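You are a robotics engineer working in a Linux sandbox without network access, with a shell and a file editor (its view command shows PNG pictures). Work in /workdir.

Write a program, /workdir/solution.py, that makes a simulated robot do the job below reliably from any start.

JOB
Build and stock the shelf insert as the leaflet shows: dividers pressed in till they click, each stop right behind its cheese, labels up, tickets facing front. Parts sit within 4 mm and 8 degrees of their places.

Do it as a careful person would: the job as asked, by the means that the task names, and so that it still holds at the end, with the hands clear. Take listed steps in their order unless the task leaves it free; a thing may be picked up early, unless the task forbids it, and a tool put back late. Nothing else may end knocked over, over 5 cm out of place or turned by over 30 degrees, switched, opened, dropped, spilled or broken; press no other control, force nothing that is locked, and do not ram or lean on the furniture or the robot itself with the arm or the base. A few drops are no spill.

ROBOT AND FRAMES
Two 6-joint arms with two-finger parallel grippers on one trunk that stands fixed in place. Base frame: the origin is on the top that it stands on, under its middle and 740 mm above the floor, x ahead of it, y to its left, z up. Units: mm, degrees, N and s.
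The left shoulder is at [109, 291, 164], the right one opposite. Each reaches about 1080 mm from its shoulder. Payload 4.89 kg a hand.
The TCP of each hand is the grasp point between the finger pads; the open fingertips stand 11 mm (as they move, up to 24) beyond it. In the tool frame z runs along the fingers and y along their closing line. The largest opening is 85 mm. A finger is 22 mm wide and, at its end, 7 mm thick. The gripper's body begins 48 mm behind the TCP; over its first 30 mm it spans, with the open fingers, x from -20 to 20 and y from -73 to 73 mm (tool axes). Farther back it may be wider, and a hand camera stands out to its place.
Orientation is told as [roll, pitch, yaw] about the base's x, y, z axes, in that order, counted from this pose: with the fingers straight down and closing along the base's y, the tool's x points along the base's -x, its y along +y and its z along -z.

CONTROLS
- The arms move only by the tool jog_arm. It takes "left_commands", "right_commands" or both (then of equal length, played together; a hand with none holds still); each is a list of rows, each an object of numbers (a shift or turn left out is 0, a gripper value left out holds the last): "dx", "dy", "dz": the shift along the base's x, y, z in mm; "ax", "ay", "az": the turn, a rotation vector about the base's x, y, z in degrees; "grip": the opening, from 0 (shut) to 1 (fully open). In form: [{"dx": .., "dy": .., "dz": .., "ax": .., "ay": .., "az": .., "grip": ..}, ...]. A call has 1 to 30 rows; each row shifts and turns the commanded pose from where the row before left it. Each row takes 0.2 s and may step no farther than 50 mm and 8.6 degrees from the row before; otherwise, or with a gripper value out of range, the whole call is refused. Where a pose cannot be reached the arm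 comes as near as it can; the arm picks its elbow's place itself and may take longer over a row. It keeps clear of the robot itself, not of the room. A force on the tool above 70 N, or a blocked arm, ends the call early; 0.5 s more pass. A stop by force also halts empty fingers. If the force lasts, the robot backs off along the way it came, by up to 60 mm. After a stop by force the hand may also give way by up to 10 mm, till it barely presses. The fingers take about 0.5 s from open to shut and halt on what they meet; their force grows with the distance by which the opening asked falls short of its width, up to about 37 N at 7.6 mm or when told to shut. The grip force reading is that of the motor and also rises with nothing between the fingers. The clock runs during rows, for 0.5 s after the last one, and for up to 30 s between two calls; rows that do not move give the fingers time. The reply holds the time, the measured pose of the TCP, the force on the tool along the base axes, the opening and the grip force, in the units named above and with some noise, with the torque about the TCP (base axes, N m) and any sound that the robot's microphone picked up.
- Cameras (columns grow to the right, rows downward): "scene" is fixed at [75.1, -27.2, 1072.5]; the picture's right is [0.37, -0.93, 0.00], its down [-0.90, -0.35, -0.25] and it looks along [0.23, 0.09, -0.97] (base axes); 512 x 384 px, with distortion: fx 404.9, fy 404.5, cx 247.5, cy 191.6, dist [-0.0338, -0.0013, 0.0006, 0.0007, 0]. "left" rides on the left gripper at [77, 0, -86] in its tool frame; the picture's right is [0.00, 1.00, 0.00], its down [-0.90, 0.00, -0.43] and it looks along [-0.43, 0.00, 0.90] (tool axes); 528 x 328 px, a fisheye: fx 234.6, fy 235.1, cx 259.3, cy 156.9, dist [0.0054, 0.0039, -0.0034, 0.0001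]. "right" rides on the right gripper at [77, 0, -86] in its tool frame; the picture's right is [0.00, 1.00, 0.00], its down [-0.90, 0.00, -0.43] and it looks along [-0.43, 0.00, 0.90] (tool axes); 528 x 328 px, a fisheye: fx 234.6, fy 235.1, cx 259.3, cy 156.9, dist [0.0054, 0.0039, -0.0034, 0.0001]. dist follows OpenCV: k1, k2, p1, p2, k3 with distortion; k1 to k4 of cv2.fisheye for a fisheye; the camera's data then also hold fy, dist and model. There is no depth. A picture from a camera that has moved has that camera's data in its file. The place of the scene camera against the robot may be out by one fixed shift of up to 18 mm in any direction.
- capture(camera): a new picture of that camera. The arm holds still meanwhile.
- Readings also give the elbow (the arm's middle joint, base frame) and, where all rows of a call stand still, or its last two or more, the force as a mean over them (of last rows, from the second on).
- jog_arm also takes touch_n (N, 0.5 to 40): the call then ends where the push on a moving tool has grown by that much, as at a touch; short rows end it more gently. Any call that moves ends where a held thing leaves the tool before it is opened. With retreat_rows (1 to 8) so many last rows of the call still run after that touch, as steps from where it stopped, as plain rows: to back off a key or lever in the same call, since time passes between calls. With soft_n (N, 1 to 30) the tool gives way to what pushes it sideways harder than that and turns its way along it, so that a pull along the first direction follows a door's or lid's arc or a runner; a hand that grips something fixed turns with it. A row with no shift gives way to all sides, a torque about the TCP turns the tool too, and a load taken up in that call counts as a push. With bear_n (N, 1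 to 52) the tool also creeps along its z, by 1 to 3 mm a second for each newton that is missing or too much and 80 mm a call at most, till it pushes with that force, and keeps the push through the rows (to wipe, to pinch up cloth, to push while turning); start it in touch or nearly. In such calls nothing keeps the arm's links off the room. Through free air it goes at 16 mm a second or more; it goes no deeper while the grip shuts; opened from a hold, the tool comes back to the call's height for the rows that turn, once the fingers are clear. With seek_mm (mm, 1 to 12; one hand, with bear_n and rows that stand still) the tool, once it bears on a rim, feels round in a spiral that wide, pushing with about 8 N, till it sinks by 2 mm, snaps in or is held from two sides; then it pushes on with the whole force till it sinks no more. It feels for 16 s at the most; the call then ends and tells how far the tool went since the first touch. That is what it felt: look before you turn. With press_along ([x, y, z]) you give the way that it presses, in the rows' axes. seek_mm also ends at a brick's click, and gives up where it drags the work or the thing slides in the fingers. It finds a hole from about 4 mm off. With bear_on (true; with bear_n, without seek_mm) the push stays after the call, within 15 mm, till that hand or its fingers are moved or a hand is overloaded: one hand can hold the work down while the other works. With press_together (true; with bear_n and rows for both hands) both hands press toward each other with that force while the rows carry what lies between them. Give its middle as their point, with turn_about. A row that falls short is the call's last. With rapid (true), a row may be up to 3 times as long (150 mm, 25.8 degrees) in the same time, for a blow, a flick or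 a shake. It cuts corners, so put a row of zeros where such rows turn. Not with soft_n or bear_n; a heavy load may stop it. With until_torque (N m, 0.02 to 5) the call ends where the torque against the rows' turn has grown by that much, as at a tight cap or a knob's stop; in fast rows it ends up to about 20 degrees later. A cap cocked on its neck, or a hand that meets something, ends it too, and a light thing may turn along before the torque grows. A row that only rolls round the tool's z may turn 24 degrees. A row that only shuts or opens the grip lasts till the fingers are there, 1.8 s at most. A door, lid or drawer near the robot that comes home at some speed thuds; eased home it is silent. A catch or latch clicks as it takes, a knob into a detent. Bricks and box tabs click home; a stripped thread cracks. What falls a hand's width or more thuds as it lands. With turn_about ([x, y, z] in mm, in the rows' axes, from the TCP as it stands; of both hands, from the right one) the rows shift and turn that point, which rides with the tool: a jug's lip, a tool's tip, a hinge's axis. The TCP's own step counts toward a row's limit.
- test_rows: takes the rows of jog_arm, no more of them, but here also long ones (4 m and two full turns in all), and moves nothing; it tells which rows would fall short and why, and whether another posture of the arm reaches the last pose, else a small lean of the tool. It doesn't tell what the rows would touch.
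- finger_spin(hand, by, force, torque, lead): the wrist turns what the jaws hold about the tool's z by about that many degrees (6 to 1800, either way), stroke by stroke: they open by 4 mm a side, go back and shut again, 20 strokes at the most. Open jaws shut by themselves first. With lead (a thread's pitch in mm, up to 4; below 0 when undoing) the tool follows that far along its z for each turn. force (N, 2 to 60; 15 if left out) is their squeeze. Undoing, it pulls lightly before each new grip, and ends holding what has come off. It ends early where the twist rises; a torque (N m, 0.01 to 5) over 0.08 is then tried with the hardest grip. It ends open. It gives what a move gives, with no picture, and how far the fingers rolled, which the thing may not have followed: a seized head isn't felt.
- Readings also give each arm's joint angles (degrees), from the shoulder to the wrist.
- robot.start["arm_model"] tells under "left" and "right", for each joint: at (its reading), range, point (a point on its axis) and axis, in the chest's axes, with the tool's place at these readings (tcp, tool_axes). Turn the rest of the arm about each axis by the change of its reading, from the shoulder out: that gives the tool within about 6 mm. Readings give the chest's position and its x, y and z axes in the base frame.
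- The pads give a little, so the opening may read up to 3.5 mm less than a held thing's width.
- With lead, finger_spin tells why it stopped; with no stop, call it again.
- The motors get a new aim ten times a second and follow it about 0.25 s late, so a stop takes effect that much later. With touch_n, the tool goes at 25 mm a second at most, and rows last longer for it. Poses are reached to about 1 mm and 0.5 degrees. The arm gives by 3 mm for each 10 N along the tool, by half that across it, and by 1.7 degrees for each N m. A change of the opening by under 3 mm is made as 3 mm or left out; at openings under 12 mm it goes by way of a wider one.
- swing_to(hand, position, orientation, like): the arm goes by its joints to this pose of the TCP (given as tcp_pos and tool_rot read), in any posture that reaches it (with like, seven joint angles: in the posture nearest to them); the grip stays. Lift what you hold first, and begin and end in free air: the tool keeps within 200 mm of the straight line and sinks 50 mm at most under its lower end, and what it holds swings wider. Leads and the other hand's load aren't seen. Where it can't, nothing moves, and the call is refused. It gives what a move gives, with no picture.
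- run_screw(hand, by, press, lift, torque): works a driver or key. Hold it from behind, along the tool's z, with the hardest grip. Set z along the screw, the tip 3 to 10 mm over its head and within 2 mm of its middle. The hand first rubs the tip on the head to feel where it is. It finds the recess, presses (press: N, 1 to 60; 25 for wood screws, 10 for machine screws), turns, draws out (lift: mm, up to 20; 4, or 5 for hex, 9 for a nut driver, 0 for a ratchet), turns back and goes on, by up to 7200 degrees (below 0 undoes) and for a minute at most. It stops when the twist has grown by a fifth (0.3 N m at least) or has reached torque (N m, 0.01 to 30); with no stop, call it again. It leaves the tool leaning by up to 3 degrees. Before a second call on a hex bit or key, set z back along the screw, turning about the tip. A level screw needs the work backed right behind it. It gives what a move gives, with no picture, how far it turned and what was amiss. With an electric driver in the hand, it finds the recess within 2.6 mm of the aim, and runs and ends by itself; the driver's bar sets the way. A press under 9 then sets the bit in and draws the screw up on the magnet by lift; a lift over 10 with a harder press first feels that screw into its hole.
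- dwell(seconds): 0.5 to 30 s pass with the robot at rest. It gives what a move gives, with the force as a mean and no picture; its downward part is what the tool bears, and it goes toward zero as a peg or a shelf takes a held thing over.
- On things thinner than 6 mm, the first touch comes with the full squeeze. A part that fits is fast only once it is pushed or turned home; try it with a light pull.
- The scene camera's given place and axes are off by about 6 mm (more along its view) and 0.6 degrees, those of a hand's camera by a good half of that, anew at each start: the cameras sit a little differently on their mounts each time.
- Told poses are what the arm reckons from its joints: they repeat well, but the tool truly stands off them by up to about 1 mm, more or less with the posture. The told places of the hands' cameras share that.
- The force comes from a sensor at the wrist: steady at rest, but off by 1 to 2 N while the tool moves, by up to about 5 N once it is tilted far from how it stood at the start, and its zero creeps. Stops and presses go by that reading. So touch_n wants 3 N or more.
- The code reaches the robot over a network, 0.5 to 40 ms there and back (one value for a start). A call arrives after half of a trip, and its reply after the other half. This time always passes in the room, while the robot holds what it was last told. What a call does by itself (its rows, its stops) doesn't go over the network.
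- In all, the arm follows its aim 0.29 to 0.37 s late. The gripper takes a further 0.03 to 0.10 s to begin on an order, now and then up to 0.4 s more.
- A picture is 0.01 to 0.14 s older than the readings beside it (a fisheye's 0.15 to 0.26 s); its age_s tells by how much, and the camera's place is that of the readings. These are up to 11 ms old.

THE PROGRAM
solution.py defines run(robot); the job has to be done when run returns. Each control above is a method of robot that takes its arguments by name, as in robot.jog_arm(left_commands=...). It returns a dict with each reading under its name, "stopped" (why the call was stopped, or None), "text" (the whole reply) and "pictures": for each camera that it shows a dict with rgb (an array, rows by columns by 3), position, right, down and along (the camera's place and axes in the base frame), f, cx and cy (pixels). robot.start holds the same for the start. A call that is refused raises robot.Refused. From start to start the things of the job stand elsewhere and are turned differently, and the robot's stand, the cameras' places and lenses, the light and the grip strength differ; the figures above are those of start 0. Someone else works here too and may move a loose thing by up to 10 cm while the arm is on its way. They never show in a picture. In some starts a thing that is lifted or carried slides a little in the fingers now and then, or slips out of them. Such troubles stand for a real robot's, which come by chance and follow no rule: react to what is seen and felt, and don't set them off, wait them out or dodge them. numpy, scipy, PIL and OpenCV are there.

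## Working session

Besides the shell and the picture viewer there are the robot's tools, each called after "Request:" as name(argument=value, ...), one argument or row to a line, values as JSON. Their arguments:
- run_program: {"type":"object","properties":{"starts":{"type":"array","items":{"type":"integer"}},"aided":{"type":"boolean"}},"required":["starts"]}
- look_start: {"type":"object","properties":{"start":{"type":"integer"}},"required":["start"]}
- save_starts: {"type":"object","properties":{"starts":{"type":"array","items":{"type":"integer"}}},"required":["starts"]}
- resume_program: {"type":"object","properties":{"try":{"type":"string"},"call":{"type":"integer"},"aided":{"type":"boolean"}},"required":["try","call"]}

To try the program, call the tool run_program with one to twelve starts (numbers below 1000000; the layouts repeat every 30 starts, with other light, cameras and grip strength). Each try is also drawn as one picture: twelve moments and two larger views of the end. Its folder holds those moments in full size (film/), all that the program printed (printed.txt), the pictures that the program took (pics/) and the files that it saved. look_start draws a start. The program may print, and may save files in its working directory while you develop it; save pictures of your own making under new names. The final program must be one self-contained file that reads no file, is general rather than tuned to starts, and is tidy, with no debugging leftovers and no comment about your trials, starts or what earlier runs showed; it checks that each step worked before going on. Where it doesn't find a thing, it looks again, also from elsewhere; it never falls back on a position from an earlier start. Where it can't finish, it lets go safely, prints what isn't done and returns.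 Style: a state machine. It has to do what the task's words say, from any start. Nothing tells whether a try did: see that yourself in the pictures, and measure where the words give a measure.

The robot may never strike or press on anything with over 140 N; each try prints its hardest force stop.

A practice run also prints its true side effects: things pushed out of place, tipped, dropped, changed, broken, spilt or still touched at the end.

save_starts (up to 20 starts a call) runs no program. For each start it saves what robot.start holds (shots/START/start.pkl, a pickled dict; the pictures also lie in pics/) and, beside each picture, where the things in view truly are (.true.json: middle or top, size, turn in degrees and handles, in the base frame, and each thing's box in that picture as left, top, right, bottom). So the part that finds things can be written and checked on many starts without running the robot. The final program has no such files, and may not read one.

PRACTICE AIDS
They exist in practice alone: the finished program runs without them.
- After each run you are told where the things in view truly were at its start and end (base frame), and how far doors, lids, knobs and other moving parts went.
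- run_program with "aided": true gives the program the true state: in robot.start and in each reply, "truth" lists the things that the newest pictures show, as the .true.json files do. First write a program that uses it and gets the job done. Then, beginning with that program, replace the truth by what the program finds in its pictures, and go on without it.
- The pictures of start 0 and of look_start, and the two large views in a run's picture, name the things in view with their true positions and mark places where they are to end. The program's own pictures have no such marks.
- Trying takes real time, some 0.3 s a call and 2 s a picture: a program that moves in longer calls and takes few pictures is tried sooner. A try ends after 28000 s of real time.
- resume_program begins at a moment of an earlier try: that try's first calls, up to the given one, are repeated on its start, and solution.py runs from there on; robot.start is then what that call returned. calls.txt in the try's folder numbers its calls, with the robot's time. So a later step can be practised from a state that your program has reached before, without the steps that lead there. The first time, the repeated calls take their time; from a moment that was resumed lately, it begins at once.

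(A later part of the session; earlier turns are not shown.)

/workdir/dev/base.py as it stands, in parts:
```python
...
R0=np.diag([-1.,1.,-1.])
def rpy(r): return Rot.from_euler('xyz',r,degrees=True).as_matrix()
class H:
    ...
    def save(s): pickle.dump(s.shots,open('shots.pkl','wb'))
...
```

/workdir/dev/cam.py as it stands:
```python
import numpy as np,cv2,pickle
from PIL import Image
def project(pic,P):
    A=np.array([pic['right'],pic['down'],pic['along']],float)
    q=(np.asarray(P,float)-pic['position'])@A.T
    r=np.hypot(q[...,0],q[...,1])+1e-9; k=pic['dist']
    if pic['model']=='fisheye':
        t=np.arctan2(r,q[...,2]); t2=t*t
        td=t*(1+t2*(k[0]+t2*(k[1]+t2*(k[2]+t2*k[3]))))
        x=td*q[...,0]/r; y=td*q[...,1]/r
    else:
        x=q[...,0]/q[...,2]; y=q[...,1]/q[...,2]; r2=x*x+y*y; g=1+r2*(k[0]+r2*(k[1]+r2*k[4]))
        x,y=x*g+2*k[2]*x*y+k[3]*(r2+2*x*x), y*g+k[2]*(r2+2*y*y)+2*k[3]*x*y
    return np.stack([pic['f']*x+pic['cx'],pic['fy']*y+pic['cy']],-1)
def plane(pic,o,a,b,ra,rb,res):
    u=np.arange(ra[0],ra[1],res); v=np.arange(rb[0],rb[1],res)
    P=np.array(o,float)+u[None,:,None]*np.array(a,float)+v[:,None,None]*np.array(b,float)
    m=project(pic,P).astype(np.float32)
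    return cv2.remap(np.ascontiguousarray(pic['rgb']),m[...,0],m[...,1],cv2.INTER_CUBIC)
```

Request:
run_program(
  starts=[10],
)

```text
start 10: the program ran to its end; ended at 96 s after 78 calls; force stops 0; side effects: none; picture: runs/006_start10/film.png
truly, at the start (base frame, mm): lane stop middle [512.0, 210.0, 40.0], turned -71.0 degrees; colby ticket middle [485.0, 129.0, 27.0], turned -71.0 degrees; colby block middle [366.0, -375.0, 30.0], turned 167.0 degrees; lane stop middle [534.0, 146.0, 40.0], turned -71.0 degrees; havarti ticket middle [507.0, 65.0, 27.0], turned -71.0 degrees; havarti block middle [394.0, -488.0, 30.0], turned 76.0 degrees; lane stop middle [556.0, 81.0, 40.0], turned -71.0 degrees; pesto jack ticket middle [463.0, 193.0, 27.0], turned -71.0 degrees; pesto jack block middle [188.0, -242.0, 30.0], turned 110.0 degrees; lane divider middle [221.0, 145.0, 29.0], turned -73.0 degrees; lane divider middle [232.0, 109.0, 29.0], turned -73.0 degrees; lane divider middle [243.0, 73.0, 29.0], turned -73.0 degrees; lane divider middle [254.0, 36.0, 29.0], turned -73.0 degrees; shelf insert leaflet middle [650.0, -327.0, 133.0], turned -91.0 degrees; tag rack middle [510.0, 137.0, 9.0], turned -71.0 degrees; shelf deck middle [344.0, -140.0, 13.0], turned -90.0 degrees
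truly, at the end (base frame, mm): lane stop middle [512.0, 210.0, 40.0], turned -71.0 degrees; colby ticket middle [485.0, 129.0, 27.0], turned -71.0 degrees; colby block middle [366.0, -375.0, 30.0], turned 167.0 degrees; lane stop middle [534.0, 146.0, 40.0], turned -71.0 degrees; havarti ticket middle [507.0, 65.0, 27.0], turned -71.0 degrees; havarti block middle [394.0, -488.0, 30.0], turned 76.0 degrees; lane stop middle [556.0, 81.0, 40.0], turned -71.0 degrees; pesto jack ticket middle [463.0, 193.0, 27.0], turned -71.0 degrees; pesto jack block middle [188.0, -242.0, 30.0], turned 110.0 degrees; lane divider middle [221.0, 145.0, 29.0], turned -73.0 degrees; lane divider middle [232.0, 109.0, 29.0], turned -73.0 degrees; lane divider middle [243.0, 73.0, 29.0], turned -73.0 degrees; lane divider middle [254.0, 36.0, 29.0], turned -73.0 degrees; shelf deck middle [344.0, -140.0, 13.0], turned -90.0 degrees; divider rack middle [237.0, 91.0, 8.0], turned -73.0 degrees; tag rack middle [510.0, 137.0, 9.0], turned -71.0 degrees
4.4]
 [ 344. -140.  160.] [0 0 0] pos [ 344.  -139.8  160. ] err [0.  0.2 0. ] [ 0.   0.1 -0.1] [25.0, -9.7, 0.0, 127.2, 117.4, 90.0, 25.0]
up [ 344. -140.  160.] [0. 0. 0.] pos [ 344.1 -139.8  160. ] err [0.1 0.2 0. ] [ 0.   0.1 -0.1] [24.9, -9.7, 0.0, 127.2, 117.4, 90.0, 25.0]
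dn [ 344. -140.  150.] [0. 0. 0.] pos [ 344.2 -140.   149.5] err [ 0.2  0.  -0.5] [ 0.   0.1 -0.1] [24.9, -8.9, 0.0, 128.3, 119.3, 90.0, 25.0]
up [ 344.  -139.8  160. ] [0.  0.  0.1] pos [ 344.  -140.1  159.9] err [ 0.  -0.3 -0.1] [ 0.   0.1 -0.2] [24.9, -9.8, 0.0, 127.2, 117.4, 90.0, 25.0]
dn [ 344.  -139.8  150. ] [0.  0.  0.1] pos [ 344.4 -139.7  150.1] err [0.4 0.1 0.1] [ 0.   0.1 -0.2] [24.9, -8.9, 0.0, 128.2, 119.2, 90.0, 25.0]
up [ 344.  -139.6  160. ] [0.  0.  0.2] pos [ 344.  -140.1  159.4] err [ 0.  -0.5 -0.6] [-0.   0.1 -0.3] [24.9, -9.7, 0.0, 127.2, 117.5, 90.0, 25.0]
dn [ 344.  -139.6  150. ] [0.  0.  0.2] pos [ 344.  -139.9  150.2] err [ 0.  -0.3  0.2] [-0.   0.1 -0.3] [24.9, -8.9, 0.0, 128.2, 119.2, 90.0, 25.0]
up [ 344.  -139.4  160. ] [0.  0.  0.3] pos [ 344.1 -140.1  159.4] err [ 0.1 -0.7 -0.6] [-0.   0.1  0.1] [24.9, -9.7, 0.0, 127.3, 117.5, 90.0, 24.5]
dn [ 344.  -139.4  150. ] [0.  0.  0.3] pos [ 344.2 -140.   150.4] err [ 0.2 -0.6  0.4] [-0.   0.1  0.1] [24.9, -9.0, 0.0, 128.2, 119.2, 90.0, 24.5]
up [ 344.  -139.2  160. ] [0.  0.  0.4] pos [ 344.6 -139.2  159.9] err [ 0.6  0.  -0.1] [-0.   0.1  0. ] [25.0, -9.6, 0.0, 127.1, 117.4, 90.0, 24.6]
dn [ 344.  -139.2  150. ] [0.  0.  0.4] pos [ 344.4 -139.2  149.5] err [ 0.4  0.  -0.5] [-0.   0.1  0. ] [25.0, -8.8, 0.0, 128.2, 119.3, 90.0, 24.6]
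up [ 344. -139.  160.] [0.  0.  0.5] pos [ 344.3 -139.5  160.1] err [ 0.3 -0.5  0.1] [-0.   0.1 -0.1] [25.0, -9.7, 0.0, 127.1, 117.4, 90.0, 24.6]
dn [ 344. -139.  150.] [0.  0.  0.5] pos [ 344.2 -139.3  150.1] err [ 0.2 -0.3  0.1] [-0.   0.1 -0.1] [25.0, -8.9, 0.0, 128.1, 119.2, 90.0, 24.6]
up [ 344.  -138.8  160. ] [0.  0.  0.6] pos [ 344.  -139.4  160.1] err [ 0.  -0.6  0.1] [-0.   0.1 -0.2] [25.0, -9.7, 0.0, 127.1, 117.4, 90.0, 24.6]
dn [ 344.  -138.8  150. ] [0.  0.  0.6] pos [ 344.3 -139.2  150.4] err [ 0.3 -0.4  0.4] [-0.   0.1 -0.2] [25.0, -8.9, 0.0, 128.1, 119.2, 90.0, 24.6]
up [ 344.  -138.6  160. ] [0.  0.  0.7] pos [ 343.9 -139.2  159.8] err [-0.1 -0.6 -0.2] [-0.   0.1 -0.3] [25.0, -9.7, 0.0, 127.2, 117.4, 90.0, 24.6]
dn [ 344.  -138.6  150. ] [0.  0.  0.7] pos [ 344.2 -139.1  150.4] err [ 0.2 -0.5  0.4] [-0.   0.1 -0.3] [25.1, -8.9, 0.0, 128.1, 119.2, 90.0, 24.6]
```

```bash
cd /workdir; cat runs/006*/printed.txt | tr -s ' ' | sed 's/, 0.0,/,/'
```

```text
 [ 450 -140 300] [0 0 0] pos [ 450.1 -140.1 300. ] err [ 0.1 -0.1 0. ] [ 0. -0.1 0. ] [19.5, -3.9, 100.6, 96.9, 90.0, 19.4]
big [ 352.22 -153.81 122.46] [-4.83 3.13 4.13] pos [ 352.1 -154.1 122.4] err [-0.1 -0.3 -0.1] [ 0.34 -0.01 -0.05] [24.5, -4.2, 127.8, 119.1, 93.2, 20.5]
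back [ 344. -140. 150.] [0 0 0] pos [ 344.3 -140.1 150.3] err [ 0.3 -0.1 0.3] [0.2 0.1 0.3] [24.8, -9.0, 128.3, 119.3, 89.8, 24.5]
big [ 350.4 -126.23 152.62] [ 4.35 3.16 -4.97] pos [ 351. -126.6 152.3] err [ 0.6 -0.4 -0.3] [-0.04 0.15 0.08] [23.0, -7.6, 126.7, 118.2, 84.7, 28.1]
back [ 344. -140. 150.] [0 0 0] pos [ 344.4 -139.8 150. ] err [0.4 0.2 0. ] [ 0.2 0.1 -0.2] [24.8, -9.0, 128.2, 119.2, 89.8, 25.0]
big [ 365.44 -167.98 163.78] [-3.24 3.63 0.41] pos [ 365.2 -167.8 163.4] err [-0.2 0.2 -0.4] [0.14 0.17 0.28] [20.8, -7.8, 123.8, 111.4, 91.6, 20.1]
back [ 344. -140. 150.] [0 0 0] pos [ 344.5 -140.3 150.3] err [ 0.5 -0.3 0.3] [-0. 0.2 0.1] [24.9, -8.9, 128.1, 119.0, 90.0, 24.8]
big [ 331.98 -144.64 121.7 ] [-3.76 1.71 1.47] pos [ 332.3 -144.5 121.7] err [0.3 0.1 0. ] [ 0.05 0.1 -0.07] [26.8, -6.1, 129.8, 120.5, 92.6, 25.4]
back [ 344. -140. 150.] [0 0 0] pos [ 344.4 -139.9 150.1] err [0.4 0.1 0.1] [0. 0.2 0. ] [24.9, -8.9, 128.1, 119.1, 90.0, 25.0]
big [ 350.92 -146.98 179.83] [4.81 1.86 1.5 ] pos [ 351. -147. 179.8] err [ 0.1 -0. -0. ] [ 0.09 -0.05 -0.01] [20.2, -12.4, 126.1, 113.7, 84.8, 18.7]
back [ 344. -140. 150.] [0 0 0] pos [ 344.1 -139.8 150. ] err [0.1 0.2 0. ] [ 0.2 -0.2 -0.1] [24.9, -9.1, 128.4, 119.6, 89.9, 25.0]
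big [ 355.31 -146.66 128.11] [ 2.21 0.25 -1.9 ] pos [ 355.2 -146.7 127.8] err [-0.1 -0. -0.3] [ 0.08 -0.06 0.3 ] [21.9, -7.3, 130.9, 124.5, 87.8, 23.6]
back [ 344. -140. 150.] [0 0 0] pos [ 343.7 -140.2 150.4] err [-0.3 -0.2 0.4] [ 0.2 -0.2 -0.1] [24.9, -9.2, 128.5, 119.6, 89.9, 25.0]
big [ 343.15 -116.63 176.04] [-1.42 0.72 -1.78] pos [ 343. -116.8 175.5] err [-0.2 -0.2 -0.5] [ 0.22 -0.02 0.08] [28.6, -7.6, 122.6, 113.8, 90.7, 30.3]
back [ 344. -140. 150.] [0 0 0] pos [ 344. -140.5 150. ] err [ 0. -0.5 0. ] [ 0. -0.1 0.1] [24.9, -9.1, 128.4, 119.4, 90.0, 24.9]
big [ 349.66 -149.73 143.5 ] [ 3.9 -2.73 1.23] pos [ 349.6 -149.3 143.8] err [-0.1 0.4 0.3] [ 0.1 -0.27 0.17] [21.5, -11.4, 132.6, 125.3, 87.3, 20.2]
back [ 344. -140. 150.] [0 0 0] pos [ 344. -140.3 150. ] err [ 0. -0.3 0. ] [ 0. 0. -0.1] [24.9, -9.0, 128.2, 119.2, 90.0, 25.0]
y [ 344. -139.8 150. ] [0 0 0] pos [ 344. -140.4 150.1] err [ 0. -0.6 0.1] [ 0. 0. -0.1] [24.9, -9.0, 128.3, 119.2, 90.0, 25.0]
y [ 344. -139.6 150. ] [0 0 0] pos [ 344. -140.4 150.1] err [ 0. -0.8 0.1] [ 0. 0. -0.1] [24.9, -9.0, 128.3, 119.2, 90.0, 25.0]
y [ 344. -139.4 150. ] [0 0 0] pos [ 344. -140.4 150.1] err [ 0. -1. 0.1] [ 0. 0. -0.1] [24.9, -9.0, 128.3, 119.2, 90.0, 25.0]
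y [ 344. -139.2 150. ] [0 0 0] pos [ 344.6 -139.2 149.9] err [ 0.6 0. -0.1] [ 0. 0. -0.1] [25.0, -8.8, 128.1, 119.3, 90.0, 25.1]
y [ 344. -139. 150.] [0 0 0] pos [ 344.6 -139.3 149.9] err [ 0.6 -0.3 -0.1] [ 0. 0. -0.1] [25.0, -8.8, 128.1, 119.3, 90.0, 25.1]
y [ 344. -138.8 150. ] [0 0 0] pos [ 343.7 -138.7 150. ] err [-0.3 0.1 0. ] [ 0. 0. -0.1] [25.1, -8.9, 128.2, 119.3, 90.0, 25.2]
y [ 344. -138.6 150. ] [0 0 0] pos [ 343.7 -138.6 150. ] err [-0.3 0. 0. ] [ 0. 0. -0.1] [25.1, -8.8, 128.2, 119.3, 90.0, 25.2]
y [ 344. -138.4 150. ] [0 0 0] pos [ 343.7 -138.6 150. ] err [-0.3 -0.2 0. ] [ 0. 0. -0.1] [25.1, -8.8, 128.2, 119.3, 90.0, 25.2]
y [ 344. -138.2 150. ] [0 0 0] pos [ 343.7 -138.6 150. ] err [-0.3 -0.4 0. ] [ 0. 0. -0.1] [25.1, -8.8, 128.2, 119.3, 90.0, 25.2]
y [ 344. -138. 150.] [0 0 0] pos [ 344.2 -137.5 150. ] err [0.2 0.5 0. ] [ 0. 0. -0.1] [25.2, -8.7, 128.0, 119.3, 90.0, 25.3]
y [ 344. -138.2 150. ] [0 0 0] pos [ 344.3 -137.5 150. ] err [0.3 0.7 0. ] [ 0. 0. -0.1] [25.2, -8.7, 128.0, 119.3, 90.0, 25.3]
y [ 344. -138.4 150. ] [0 0 0] pos [ 344.3 -137.5 150. ] err [0.3 0.9 0. ] [ 0. 0. -0.1] [25.2, -8.7, 128.0, 119.3, 90.0, 25.3]
y [ 344. -138.6 150. ] [0 0 0] pos [ 343.9 -138.7 150.1] err [-0.1 -0.1 0.1] [ 0. 0. -0.1] [25.1, -8.8, 128.2, 119.3, 90.0, 25.2]
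y [ 344. -138.8 150. ] [0 0 0] pos [ 343.9 -138.7 150. ] err [-0.1 0.1 0. ] [ 0. 0. -0.1] [25.1, -8.8, 128.2, 119.3, 90.0, 25.2]
y [ 344. -139. 150.] [0 0 0] pos [ 343.9 -138.7 150. ] err [-0.1 0.3 0. ] [ 0. 0. -0.1] [25.1, -8.8, 128.2, 119.3, 90.0, 25.2]
y [ 344. -139.2 150. ] [0 0 0] pos [ 343.9 -138.7 150.1] err [-0.1 0.5 0.1] [ 0. 0. -0.1] [25.1, -8.8, 128.2, 119.3, 90.0, 25.2]
y [ 344. -139.4 150. ] [0 0 0] pos [ 344.4 -139.4 149.8] err [ 0.4 0. -0.2] [ 0. 0. -0.1] [25.0, -8.8, 128.1, 119.3, 90.0, 25.1]
y [ 344. -139.6 150. ] [0 0 0] pos [ 344.4 -139.4 149.8] err [ 0.4 0.2 -0.2] [ 0. 0. -0.1] [25.0, -8.8, 128.1, 119.3, 90.0, 25.1]
y [ 344. -139.8 150. ] [0 0 0] pos [ 344.1 -140.1 149.8] err [ 0.1 -0.3 -0.2] [ 0. 0. -0.1] [24.9, -9.0, 128.3, 119.3, 90.0, 25.0]
y [ 344. -140. 150.] [0 0 0] pos [ 344.1 -140.1 149.8] err [ 0.1 -0.1 -0.2] [ 0. 0. -0.1] [24.9, -9.0, 128.3, 119.3, 90.0, 25.0]
az [ 344. -140. 150.] [0. 0. 0.15] pos [ 344.1 -140.1 149.8] err [ 0.1 -0.1 -0.2] [ 0. 0. -0.25] [24.9, -9.0, 128.3, 119.3, 90.0, 25.0]
az [ 344. -140. 150.] [0. 0. 0.3] pos [ 344.1 -140.1 149.8] err [ 0.1 -0.1 -0.2] [0. 0. 0.1] [24.9, -9.0, 128.3, 119.3, 90.0, 24.5]
az [ 344. -140. 150.] [0. 0. 0.45] pos [ 344.1 -140.1 149.8] err [ 0.1 -0.1 -0.2] [ 0. 0. -0.05] [24.9, -9.0, 128.3, 119.3, 90.0, 24.5]
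az [ 344. -140. 150.] [0. 0. 0.6] pos [ 344.1 -140.1 149.8] err [ 0.1 -0.1 -0.2] [ 0. 0. -0.2] [24.9, -9.0, 128.3, 119.3, 90.0, 24.5]
az [ 344. -140. 150.] [0. 0. 0.75] pos [ 344.1 -140.1 149.7] err [ 0.1 -0.1 -0.3] [0. 0. 0.15] [24.9, -9.0, 128.3, 119.3, 90.0, 24.0]
az [ 344. -140. 150.] [0. 0. 0.9] pos [ 344.1 -140.1 149.7] err [ 0.1 -0.1 -0.3] [0. 0. 0.] [24.9, -9.0, 128.3, 119.3, 90.0, 24.0]
az [ 344. -140. 150.] [0. 0. 1.05] pos [ 344.1 -140.1 149.7] err [ 0.1 -0.1 -0.3] [ 0. 0. -0.15] [24.9, -9.0, 128.3, 119.3, 90.0, 24.0]
az [ 344. -140. 150.] [0. 0. 1.2] pos [ 344.1 -140.1 149.7] err [ 0.1 -0.1 -0.3] [ 0. 0. -0.3] [24.9, -9.0, 128.3, 119.3, 90.0, 24.0]
az [ 344. -140. 150.] [0. 0. 1.05] pos [ 344.1 -140.1 149.7] err [ 0.1 -0.1 -0.3] [ 0. 0. -0.15] [24.9, -9.0, 128.3, 119.3, 90.0, 24.0]
az [ 344. -140. 150.] [0. 0. 0.9] pos [ 344.1 -140.1 149.7] err [ 0.1 -0.1 -0.3] [0. 0. 0.] [24.9, -9.0, 128.3, 119.3, 90.0, 24.0]
az [ 344. -140. 150.] [0. 0. 0.75] pos [ 344.1 -140.1 149.7] err [ 0.1 -0.1 -0.3] [0. 0. 0.15] [24.9, -9.0, 128.3, 119.3, 90.0, 24.0]
az [ 344. -140. 150.] [0. 0. 0.6] pos [ 344.1 -140.1 149.7] err [ 0.1 -0.1 -0.3] [0. 0. 0.3] [24.9, -9.0, 128.3, 119.3, 90.0, 24.0]
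az [ 344. -140. 150.] [0. 0. 0.45] pos [ 344.1 -140.1 149.7] err [ 0.1 -0.1 -0.3] [ 0. 0. -0.05] [24.9, -9.0, 128.3, 119.3, 90.0, 24.5]
az [ 344. -140. 150.] [0. 0. 0.3] pos [ 344.1 -140.1 149.7] err [ 0.1 -0.1 -0.3] [0. 0. 0.1] [24.9, -9.0, 128.3, 119.3, 90.0, 24.5]
az [ 344. -140. 150.] [0. 0. 0.15] pos [ 344.1 -140.1 149.7] err [ 0.1 -0.1 -0.3] [0. 0. 0.25] [24.9, -9.0, 128.3, 119.3, 90.0, 24.5]
az [ 344. -140. 150.] [0. 0. 0.] pos [ 344.1 -140.1 149.6] err [ 0.1 -0.1 -0.4] [ 0. 0. -0.1] [24.9, -8.9, 128.3, 119.3, 90.0, 25.0]
ax [ 344. -140. 150.] [0.15 0. 0. ] pos [ 344.1 -140.1 149.6] err [ 0.1 -0.1 -0.4] [-0.15 0. -0.1 ] [24.9, -8.9, 128.3, 119.3, 90.0, 25.0]
ax [ 344. -140. 150.] [0.3 0. 0. ] pos [ 344.1 -140.1 149.6] err [ 0.1 -0.1 -0.4] [-0.3 0. -0.1] [24.9, -8.9, 128.3, 119.3, 90.0, 25.0]
ax [ 344. -140. 150.] [0.45 0. 0. ] pos [ 344.1 -140.2 149.6] err [ 0.1 -0.2 -0.4] [-0.05 -0.3 -0.1 ] [24.8, -9.2, 128.6, 119.8, 89.7, 24.8]
ax [ 344. -140. 150.] [0.6 0. 0. ] pos [ 344.2 -140.2 149.6] err [ 0.2 -0.2 -0.4] [ 0.1 0.1 -0.1] [24.5, -9.2, 128.5, 119.5, 89.3, 24.5]
ax [ 344. -140. 150.] [0.75 0. 0. ] pos [ 344.2 -140.2 149.6] err [ 0.2 -0.2 -0.4] [-0.05 0.1 -0.1 ] [24.5, -9.2, 128.5, 119.5, 89.3, 24.5]
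ax [ 344. -140. 150.] [0.9 0. 0. ] pos [ 344.2 -140.2 149.6] err [ 0.2 -0.2 -0.4] [-0.2 0.1 -0.1] [24.5, -9.2, 128.5, 119.5, 89.3, 24.5]
ax [ 344. -140. 150.] [1.05 0. 0. ] pos [ 344.1 -140.3 149.6] err [ 0.1 -0.3 -0.4] [ 0.05 -0.2 -0.1 ] [24.3, -9.5, 128.9, 120.0, 89.0, 24.4]
ax [ 344. -140. 150.] [1.2 0. 0. ] pos [ 344.1 -140.3 149.6] err [ 0.1 -0.3 -0.4] [-0.1 -0.1 -0.1] [24.3, -9.5, 128.9, 120.0, 89.0, 24.4]
 [ 344. -140. 160.] [0 0 0] pos [ 344. -139.8 160. ] err [0. 0.2 0. ] [ 0. 0.1 -0.1] [25.0, -9.7, 127.2, 117.4, 90.0, 25.0]
up [ 344. -140. 160.] [0. 0. 0.] pos [ 344.1 -139.8 160. ] err [0.1 0.2 0. ] [ 0. 0.1 -0.1] [24.9, -9.7, 127.2, 117.4, 90.0, 25.0]
dn [ 344. -140. 150.] [0. 0. 0.] pos [ 344.2 -140. 149.5] err [ 0.2 0. -0.5] [ 0. 0.1 -0.1] [24.9, -8.9, 128.3, 119.3, 90.0, 25.0]
up [ 344. -139.8 160. ] [0. 0. 0.1] pos [ 344. -140.1 159.9] err [ 0. -0.3 -0.1] [ 0. 0.1 -0.2] [24.9, -9.8, 127.2, 117.4, 90.0, 25.0]
dn [ 344. -139.8 150. ] [0. 0. 0.1] pos [ 344.4 -139.7 150.1] err [0.4 0.1 0.1] [ 0. 0.1 -0.2] [24.9, -8.9, 128.2, 119.2, 90.0, 25.0]
up [ 344. -139.6 160. ] [0. 0. 0.2] pos [ 344. -140.1 159.4] err [ 0. -0.5 -0.6] [-0. 0.1 -0.3] [24.9, -9.7, 127.2, 117.5, 90.0, 25.0]
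dn [ 344. -139.6 150. ] [0. 0. 0.2] pos [ 344. -139.9 150.2] err [ 0. -0.3 0.2] [-0. 0.1 -0.3] [24.9, -8.9, 128.2, 119.2, 90.0, 25.0]
up [ 344. -139.4 160. ] [0. 0. 0.3] pos [ 344.1 -140.1 159.4] err [ 0.1 -0.7 -0.6] [-0. 0.1 0.1] [24.9, -9.7, 127.3, 117.5, 90.0, 24.5]
dn [ 344. -139.4 150. ] [0. 0. 0.3] pos [ 344.2 -140. 150.4] err [ 0.2 -0.6 0.4] [-0. 0.1 0.1] [24.9, -9.0, 128.2, 119.2, 90.0, 24.5]
up [ 344. -139.2 160. ] [0. 0. 0.4] pos [ 344.6 -139.2 159.9] err [ 0.6 0. -0.1] [-0. 0.1 0. ] [25.0, -9.6, 127.1, 117.4, 90.0, 24.6]
dn [ 344. -139.2 150. ] [0. 0. 0.4] pos [ 344.4 -139.2 149.5] err [ 0.4 0. -0.5] [-0. 0.1 0. ] [25.0, -8.8, 128.2, 119.3, 90.0, 24.6]
up [ 344. -139. 160.] [0. 0. 0.5] pos [ 344.3 -139.5 160.1] err [ 0.3 -0.5 0.1] [-0. 0.1 -0.1] [25.0, -9.7, 127.1, 117.4, 90.0, 24.6]
dn [ 344. -139. 150.] [0. 0. 0.5] pos [ 344.2 -139.3 150.1] err [ 0.2 -0.3 0.1] [-0. 0.1 -0.1] [25.0, -8.9, 128.1, 119.2, 90.0, 24.6]
up [ 344. -138.8 160. ] [0. 0. 0.6] pos [ 344. -139.4 160.1] err [ 0. -0.6 0.1] [-0. 0.1 -0.2] [25.0, -9.7, 127.1, 117.4, 90.0, 24.6]
dn [ 344. -138.8 150. ] [0. 0. 0.6] pos [ 344.3 -139.2 150.4] err [ 0.3 -0.4 0.4] [-0. 0.1 -0.2] [25.0, -8.9, 128.1, 119.2, 90.0, 24.6]
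up [ 344. -138.6 160. ] [0. 0. 0.7] pos [ 343.9 -139.2 159.8] err [-0.1 -0.6 -0.2] [-0. 0.1 -0.3] [25.0, -9.7, 127.2, 117.4, 90.0, 24.6]
dn [ 344. -138.6 150. ] [0. 0. 0.7] pos [ 344.2 -139.1 150.4] err [ 0.2 -0.5 0.4] [-0. 0.1 -0.3] [25.1, -8.9, 128.1, 119.2, 90.0, 24.6]
```

```bash
cd /workdir; cat > dev/geo1.py <<'EOF'
import sys; sys.path.insert(0,'dev')
from cam import *
from base import *
from scipy.optimize import least_squares
from scipy.ndimage import map_coordinates, gaussian_filter1d
S=pickle.load(open('dev/geo.pkl','rb'))[:11]
names=['pitch','dw','dx0','dx1','sw','sl','s0','s1','s2','tw','tl','tx','lx0','lx1','ll','lh']
g0=np.array([64,4.6,-55,76,6.6,31,3,28,53,3.6,51,-75,-55,-51,53,6.])
def rect(x0,x1,y0,y1,z,pol,n=None):
    out=[]
    for a,b,nn in (((x0,y0),(x1,y0),(0,-1)),((x0,y1),(x1,y1),(0,1)),((x0,y0),(x0,y1),(-1,0)),((x1,y0),(x1,y1),(1,0))):
        out.append((np.array([*a,z]),np.array([*b,z]),np.array([*nn,0.]),pol))
    return out
def segs(g):
    G=dict(zip(names,g)); E=rect(-88,88,-108,108,0,1)
    for i in range(4):
        y=(i-1.5)*G['pitch']; E+=rect(G['dx0'],G['dx1'],y-G['dw']/2,y+G['dw']/2,0,1)
    for i in range(3):
        y=(i-1)*G['pitch']
        for k in 's0','s1','s2': E+=rect(G[k]-G['sw']/2,G[k]+G['sw']/2,y-G['sl']/2,y+G['sl']/2,0,1)
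        E+=rect(G['tx']-G['tw']/2,G['tx']+G['tw']/2,y-G['tl']/2,y+G['tl']/2,0,1)
        E+=rect(G['lx0'],G['lx1'],y-G['ll']/2,y+G['ll']/2,G['lh'],-1)
        E+=rect(G['lx0'],G['lx1'],y-G['ll']/2,y+G['ll']/2,0,-2)
    return E
E0=segs(g0); cnt=[max(1,int(np.linalg.norm(b-a)/2.5)) for a,b,n,p in E0]
def pts(g):
    E=segs(g); return np.vstack([a+(b-a)*((np.arange(c)+1)/(c+1))[:,None] for (a,b,n,p),c in zip(E,cnt)])
N=np.vstack([np.tile(n,(c,1)) for (a,b,n,p),c in zip(E0,cnt)]); T=np.vstack([np.tile((b-a)/np.linalg.norm(b-a),(c,1)) for (a,b,n,p),c in zip(E0,cnt)]); POL=np.concatenate([[p]*c for (a,b,n,p),c in zip(E0,cnt)])
D=np.array([344,-140,20.])
def cam(s,x,k=np.zeros(4)):
    p=dict(s['pic']); R=Rot.from_rotvec(x[3:6],degrees=True).as_matrix()
    p['position']=p['position']+x[:3]
    for a in('right','down','along'): p[a]=R@p[a]
    p['f']=p['f']+k[0];p['fy']=p['fy']+k[1];p['cx']=p['cx']+k[2];p['cy']=p['cy']+k[3]
    return p
X=np.zeros((len(S),6)); g=g0.copy(); K=np.zeros(4)
for it,rg in enumerate([7,5,3,2,1.5,1.5,1.5]):
    obs=[]
    for s,x in zip(S,X):
        p=cam(s,x,K); P=pts(g)+D; u=project(p,P); t=project(p,P+T*.5)-u; t/=np.linalg.norm(t,axis=1)[:,None]; n=np.c_[-t[:,1],t[:,0]]; n*=np.sign(((project(p,P+N*.5)-u)*n).sum(1))[:,None]
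        I=(s['pic']['rgb'][...,:2].astype(float).mean(2)/255)**2.2
        o=np.arange(-rg-1,rg+1.01,0.1); q=u[:,None]+n[:,None]*o[None,:,None]
        v=map_coordinates(I,[q[...,1],q[...,0]],order=3); d=gaussian_filter1d(v,5,axis=1,order=1)*np.sign(POL)[:,None]
        j=d[:,10:-10].argmax(1)+10; ok=(j>10)&(j<len(o)-11)&(d.max(1)>0.0002)&(u[:,1]>3)&(u[:,1]<192)|((j>10)&(j<len(o)-11)&(d.max(1)>0.0002)&(u[:,1]>3)&(abs(u[:,0]-262)<75)&(u[:,1]<290))
        face=((p['position']-P)*N).sum(1)>0
        ok&=~((POL==-1)&face)&~((POL==-2)&~face)
        if it<2: ok&=(POL<0)|(np.abs(P-D)[:,0]>87)|(np.abs(P-D)[:,1]>107)
        obs.append((ok,u+n*o[j][:,None],n))
    def res(z):
        gg=z[:len(g)] if it>=3 else g; k=z[len(g):len(g)+4]*(it>=5 and len(sys.argv)>1); XX=z[len(g)+4:].reshape(-1,6); P=pts(gg)+D
        return np.concatenate([((project(cam(s,x,k),P[ok])-m[ok])*n[ok]).sum(1) for s,x,(ok,m,n) in zip(S,XX,obs)]+[0.01*(z[:len(g)]-g0),0.01*z[len(g):]])
    r=least_squares(res,np.r_[g,K,X.ravel()],loss='soft_l1',f_scale=0.2,max_nfev=8)
    g=r.x[:len(g)];K=r.x[len(g):len(g)+4];X=r.x[len(g)+4:].reshape(-1,6); print(it,np.median(np.abs(r.fun)),len(r.fun))
print(dict(zip(names,np.round(g,2).tolist())),K)
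for s,x in zip(S,X):
    R=rpy(s['right_tool_rot'])@R0
    print(s['right_tcp_pos'],s['right_tool_rot'],np.round(x,2),np.round(R.T@x[:3],2),np.round(R.T@x[3:],2))
EOF
python3 dev/geo1.py; python3 dev/geo1.py k | tail -12 | head -1
```

```text
0 0.5776771549413704 3860
1 0.23978301616307401 3968
2 0.3902005326009636 11807
3 0.1483817730151603 11736
4 0.13283743037902568 11719
5 0.10689004238422989 11704
6 0.10258948227320087 11698
{'pitch': 63.95, 'dw': 5.42, 'dx0': -55.05, 'dx1': 76.75, 'sw': 7.28, 'sl': 31.63, 's0': 3.89, 's1': 28.91, 's2': 53.92, 'tw': 4.37, 'tl': 51.75, 'tx': -74.08, 'lx0': -54.7, 'lx1': -50.59, 'll': 51.28, 'lh': 7.88} [-1.54406134e-18  3.93197363e-19  1.40197140e-18  1.58803749e-18]
[364.4, -139.8, 200.4] [0.0, 0.5, 0.0] [ 0.83 -3.61 -1.12 -0.13 -0.12 -0.32] [-0.84 -3.61  1.12] [ 0.12 -0.12  0.32]
[364.0, -139.3, 119.8] [0.2, 0.2, 0.0] [ 0.23 -3.52 -1.11 -0.21 -0.33 -0.33] [-0.23 -3.53  1.1 ] [ 0.21 -0.33  0.33]
[383.7, -140.2, 69.6] [0.2, 0.3, 0.0] [ 0.63 -3.61 -1.07 -0.16 -0.25 -0.34] [-0.64 -3.62  1.06] [ 0.15 -0.25  0.34]
[404.1, -139.5, 80.0] [0.1, 24.6, 0.1] [-0.2  -3.63 -1.22 -0.26 -0.11 -0.29] [-0.32 -3.63  1.19] [ 0.12 -0.11  0.37]
[344.3, -120.4, 119.8] [0.2, -0.4, 89.9] [ 3.86  0.38 -1.03  0.37 -0.03 -0.32] [-0.38 -3.86  1.02] [ 0.03 -0.37  0.32]
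[344.9, -110.6, 70.2] [0.1, -0.4, 89.9] [ 3.94  0.51 -1.16  0.34  0.09 -0.31] [-0.51 -3.94  1.15] [-0.08 -0.34  0.31]
[323.7, -140.4, 119.9] [-0.5, 0.0, 178.0] [-0.14  3.62 -1.19  0.04  0.49 -0.36] [-0.27 -3.6   1.22] [ 0.02 -0.49  0.37]
[343.7, -120.1, 119.8] [0.2, 0.3, 90.1] [ 3.81  0.38 -1.14  0.38  0.04 -0.3 ] [-0.38 -3.81  1.13] [-0.04 -0.38  0.3 ]
[364.2, -140.0, 120.1] [0.1, 0.1, 0.2] [ 0.34 -3.48 -1.04 -0.2  -0.37 -0.36] [-0.33 -3.49  1.04] [ 0.2  -0.37  0.36]
[343.7, -160.2, 120.9] [0.1, -0.3, -89.7] [-4.   -0.55 -1.19 -0.43  0.1  -0.32] [-0.52 -4.01  1.19] [ 0.1  -0.43  0.32]
[284.8, -139.5, 59.6] [0.0, -24.7, 0.4] [ 1.47 -4.26 -0.9  -0.02 -0.41 -0.3 ] [-0.94 -4.27  1.42] [ 0.14 -0.41  0.26]
{'pitch': 63.94, 'dw': 5.42, 'dx0': -55.04, 'dx1': 76.75, 'sw': 7.28, 'sl': 31.63, 's0': 3.88, 's1': 28.9, 's2': 53.9, 'tw': 4.37, 'tl': 51.74, 'tx': -74.08, 'lx0': -54.68, 'lx1': -50.57, 'll': 51.26, 'lh': 7.87} [-0.50285427 -0.62040622  0.14108512 -0.51345049]
```

```bash
cd /workdir; python3 -c "
import sys; sys.path.insert(0,'dev')
from cam import *
S=pickle.load(open('dev/geo.pkl','rb'))
ims=[]
for i in [18,25,32,33,37,41]:
    c=np.array(S[i]['right_tcp_pos']); print(S[i]['tag'],S[i]['hand'],c,S[i]['right_width'])
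    a=[1,0,0]
    im=plane(S[i]['pic'],c,a,[0,0,-1],(-85,85),(-70,80),1/3)
    im=(255*(im/255.)**0.6).astype(np.uint8)
    for k in range(-120,121,10):
        cv2.line(im,(255+3*k,0),(255+3*k,8 if k%50 else 20),(255,0,0)); cv2.line(im,(0,210+3*k),(8 if k%50 else 20,210+3*k),(255,0,0))
    ims.append(im)
Image.fromarray(np.vstack([np.hstack(ims[:3]),np.hstack(ims[3:])])).save('tmp/v.png')
"; grep -n "width\|grasp\|stopped in" runs/005_start10/printed.txt | grep -v left_ | cut -c1-100
```

```text
div left [360.2  99.2 200.7] 4.1
stop left [360.2  99.9 200.5] 6.0
tick left [359.8  99.9 199.2] 2.8
g1.00 left [359.4 100.2 200.1] 84.8
g0.63 left [359.4 100.2 200.1] 54.0
g0.05 left [359.4 100.2 200.1] 4.1
54:right_width: 0.0
55:right_grasp_force: 30.1
61:stopped in row 16 (right hand): the force on the tool changed by as much as was asked; the comman
94:right_width: 4.1
95:right_grasp_force: 32.9
125:stopped in row 11 (right hand): the force on the tool changed by as much as was asked; the comma
126:stopped in row 11 (right hand): the force on the tool changed by as much as was asked; the comma
154:right_width: 6.0
155:right_grasp_force: 35.7
185:stopped in row 10 (right hand): the force on the tool changed by as much as was asked; the comma
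186:stopped in row 10 (right hand): the force on the tool changed by as much as was asked; the comma
214:right_width: 2.8
215:right_grasp_force: 31.4
245:stopped in row 11 (right hand): the force on the tool changed by as much as was asked; the comma
246:stopped in row 11 (right hand): the force on the tool changed by as much as was asked; the comma
```

View /workdir/tmp/v.png

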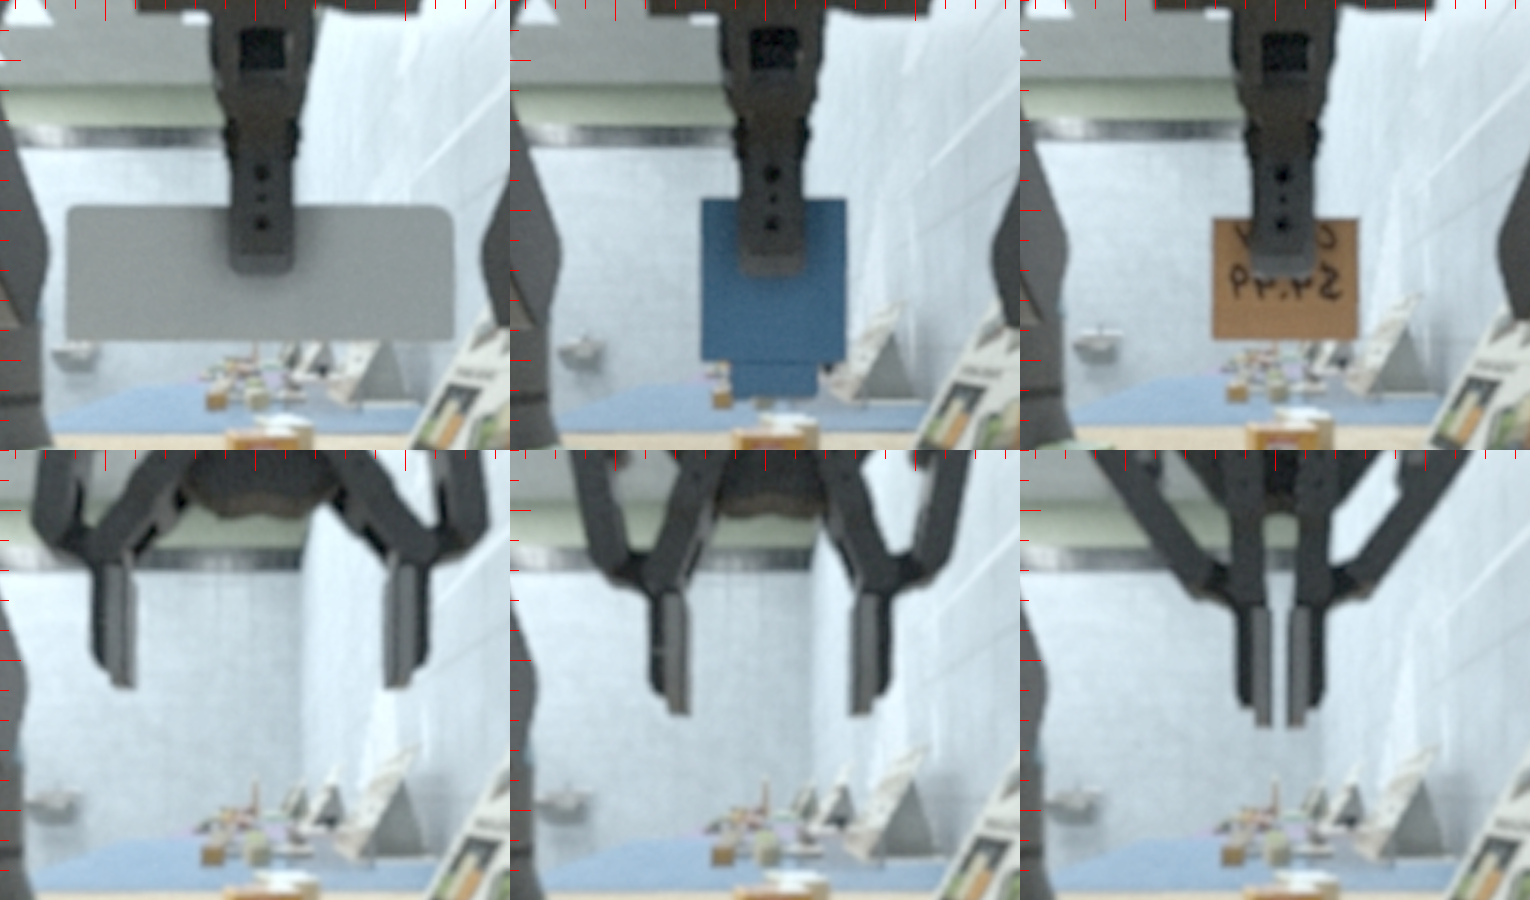

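```bash
cd /workdir; cat > dev/collect.py <<'EOF'
import numpy as np, pickle
from scipy.spatial.transform import Rotation as Rot
def rpy(*r): return Rot.from_euler('xyz',r,degrees=True).as_matrix()
LOG=open('log.txt','w')
def log(*a): print(*a,file=LOG,flush=True)
SH=[]; TRUTH={}
class Arm:
    def __init__(s,robot,side):
        s.r=robot; s.side=side; s.sg=1 if side=='left' else -1; s.last=robot.start
        s.p,s.R=s.pose(); s.base=np.array(robot.start['arm_model'][side]['point'][0][:2])
    def pose(s): return np.array(s.last[s.side+'_tcp_pos'],float), rpy(*s.last[s.side+'_tool_rot'])
    def rows(s,way,step=45,ang=8):
        out=[];p0,Ra=s.p,s.R
        for p,R in way:
            d=np.array(p,float)-p0; rv=Rot.from_matrix(R@Ra.T).as_rotvec(degrees=True)
            n=int(max(1,np.ceil(np.linalg.norm(d)/step),np.ceil(np.linalg.norm(rv)/ang)))
            out+=[dict(zip(('dx','dy','dz','ax','ay','az'),(np.r_[d,rv]/n).tolist())) for _ in range(n)]
            p0,Ra=np.array(p,float),R
        return out
    def go(s,*way,grip=None):
        rows=s.rows(way)+[dict(dx=0)]*2
        if grip is not None: rows[0]['grip']=grip
        for i in range(0,len(rows),30):
            s.last=s.r.jog_arm(**{s.side+'_commands':rows[i:i+30]})
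            if s.last['stopped']: break
        s.p,s.R=np.array(way[-1][0],float),way[-1][1]
        e=np.linalg.norm(s.pose()[0]-s.p)
        log(s.side,np.round(s.p),round(e,1),s.last['stopped'],s.last[s.side+'_joint angles'])
        if e>3: log(s.last['text'][-400:]); s.p,s.R=s.pose()
    def test(s,*way):
        r=s.r.test_rows(**{s.side+'_commands':s.rows(way,4000,170)})
        return r['text']
    def shot(s,tag):
        r=s.r.capture(camera=s.side)
        for t in r.get('truth',[]): TRUTH[(t['name'],tuple(t['centre']))]=t
        d={k:v for k,v in s.last.items() if k not in('pictures','truth','text')}; d.update(pic=r['pictures'][s.side],tag=tag,hand=s.side); SH.append(d)
    def arc(s,a):
        rad=np.interp(a,[0,60,150],[420,420,520]); z=np.interp(a,[0,60,150],[350,350,330]); t=np.radians(a)*s.sg
        return np.r_[s.base+rad*np.array([np.cos(t),np.sin(t)]),z],rpy(0,0,s.sg*(a+18))
    def park(s): s.go(*[s.arc(a) for a in range(-20,141,20)])
    def unpark(s): s.go(*[s.arc(a) for a in range(140,-21,-20)])
def find(n): return [t for t in TRUTH.values() if t['name']==n]
def run(robot):
    L,R=Arm(robot,'left'),Arm(robot,'right')
    for t in robot.start['truth']: TRUTH[(t['name'],tuple(t['centre']))]=t
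    for a in (L,R): a.go(([min(a.p[0],450),a.p[1],max(a.p[2],350)],a.R))
    L.park()
    for y in (100,-70,-240,-410): R.go(([380,y,350],rpy(0,0,90))); R.shot('survey')
    for p in ([330,-330,350],[400,-200,350],[300,100,350]): R.go((p,rpy(0,0,0))); R.shot('survey2')
    D=np.array(find('shelf deck')[0]['centre'])*[1,1,0] if find('shelf deck') else None
    if D is None: D=np.array(DECK)
    R.go((D+[20,0,250],rpy(0,0,0)))
    for off,yaw in (([0,-20,130],-90),([20,0,130],0),([0,20,130],90)):
        R.go((D+off,rpy(0,0,yaw))); R.shot('deck')
    dv=find('lane divider'); c=np.mean([t['centre'] for t in dv],0)*[1,1,0]; yaw=dv[0]['yaw']+90
    R.go((D+[0,0,200],rpy(0,0,30)),(c+[0,0,170],rpy(0,0,yaw)),grip=.25); R.shot('div')
    R.go((np.array(dv[0]['centre'])*[1,1,0]+[0,0,100],rpy(0,0,yaw))); R.shot('div')
    R.go((c+[0,0,200],rpy(0,0,yaw)),(D+[0,0,200],rpy(0,0,0)),grip=1)
    def cheeses(A,todo):
        rest=[]
        for t in todo:
            c=np.array(t['centre'])*[1,1,0]; y0=(t['yaw']+90)%180-90
            for yaw in (y0,y0-180*np.sign(y0)):
                txt=A.test((c+[0,0,170],rpy(0,0,yaw)),(c+[0,0,68],rpy(0,0,yaw)))
                log('TEST',A.side,t['name'],c,yaw,txt)
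                if 'short' not in txt:
                    A.go((c+[0,0,170],rpy(0,0,yaw))); A.shot(t['name']); A.go((c+[0,0,110],rpy(0,0,yaw))); A.shot(t['name'])
                    A.go((c+[0,0,170],rpy(0,0,yaw)),(D+[0,0,200],rpy(0,0,0))); break
            else: rest.append(t)
        return rest
    rest=cheeses(R,[t for t in TRUTH.values() if 'block' in t['name']])
    R.go((D+[0,0,350],rpy(0,0,0))); R.park(); L.unpark()
    L.go((D+[20,0,250],rpy(0,0,0)))
    for off,yaw in (([0,20,130],90),([20,0,130],0),([0,-20,130],-90)):
        L.go((D+off,rpy(0,0,yaw))); L.shot('deck')
    t=find('tag rack')[0]; c=np.array(t['centre'])*[1,1,0]; yaw=t['yaw']
    L.go((D+[0,0,200],rpy(0,0,-90)),(c+[0,0,180],rpy(0,0,yaw)),grip=.25); L.shot('tag')
    L.go((np.array(find('colby ticket')[0]['centre'])*[1,1,0]+[0,0,110],rpy(0,0,yaw))); L.shot('tag')
    L.go((c+[0,0,200],rpy(0,0,yaw)),(D+[0,0,200],rpy(0,0,0)),grip=1)
    rest=cheeses(L,rest)
    log('UNREACHED',rest)
    pickle.dump(SH,open('shots.pkl','wb')); pickle.dump(list(TRUTH.values()),open('truth.pkl','wb'))
EOF
cp dev/collect.py solution.py
```

```text
(no output)
```

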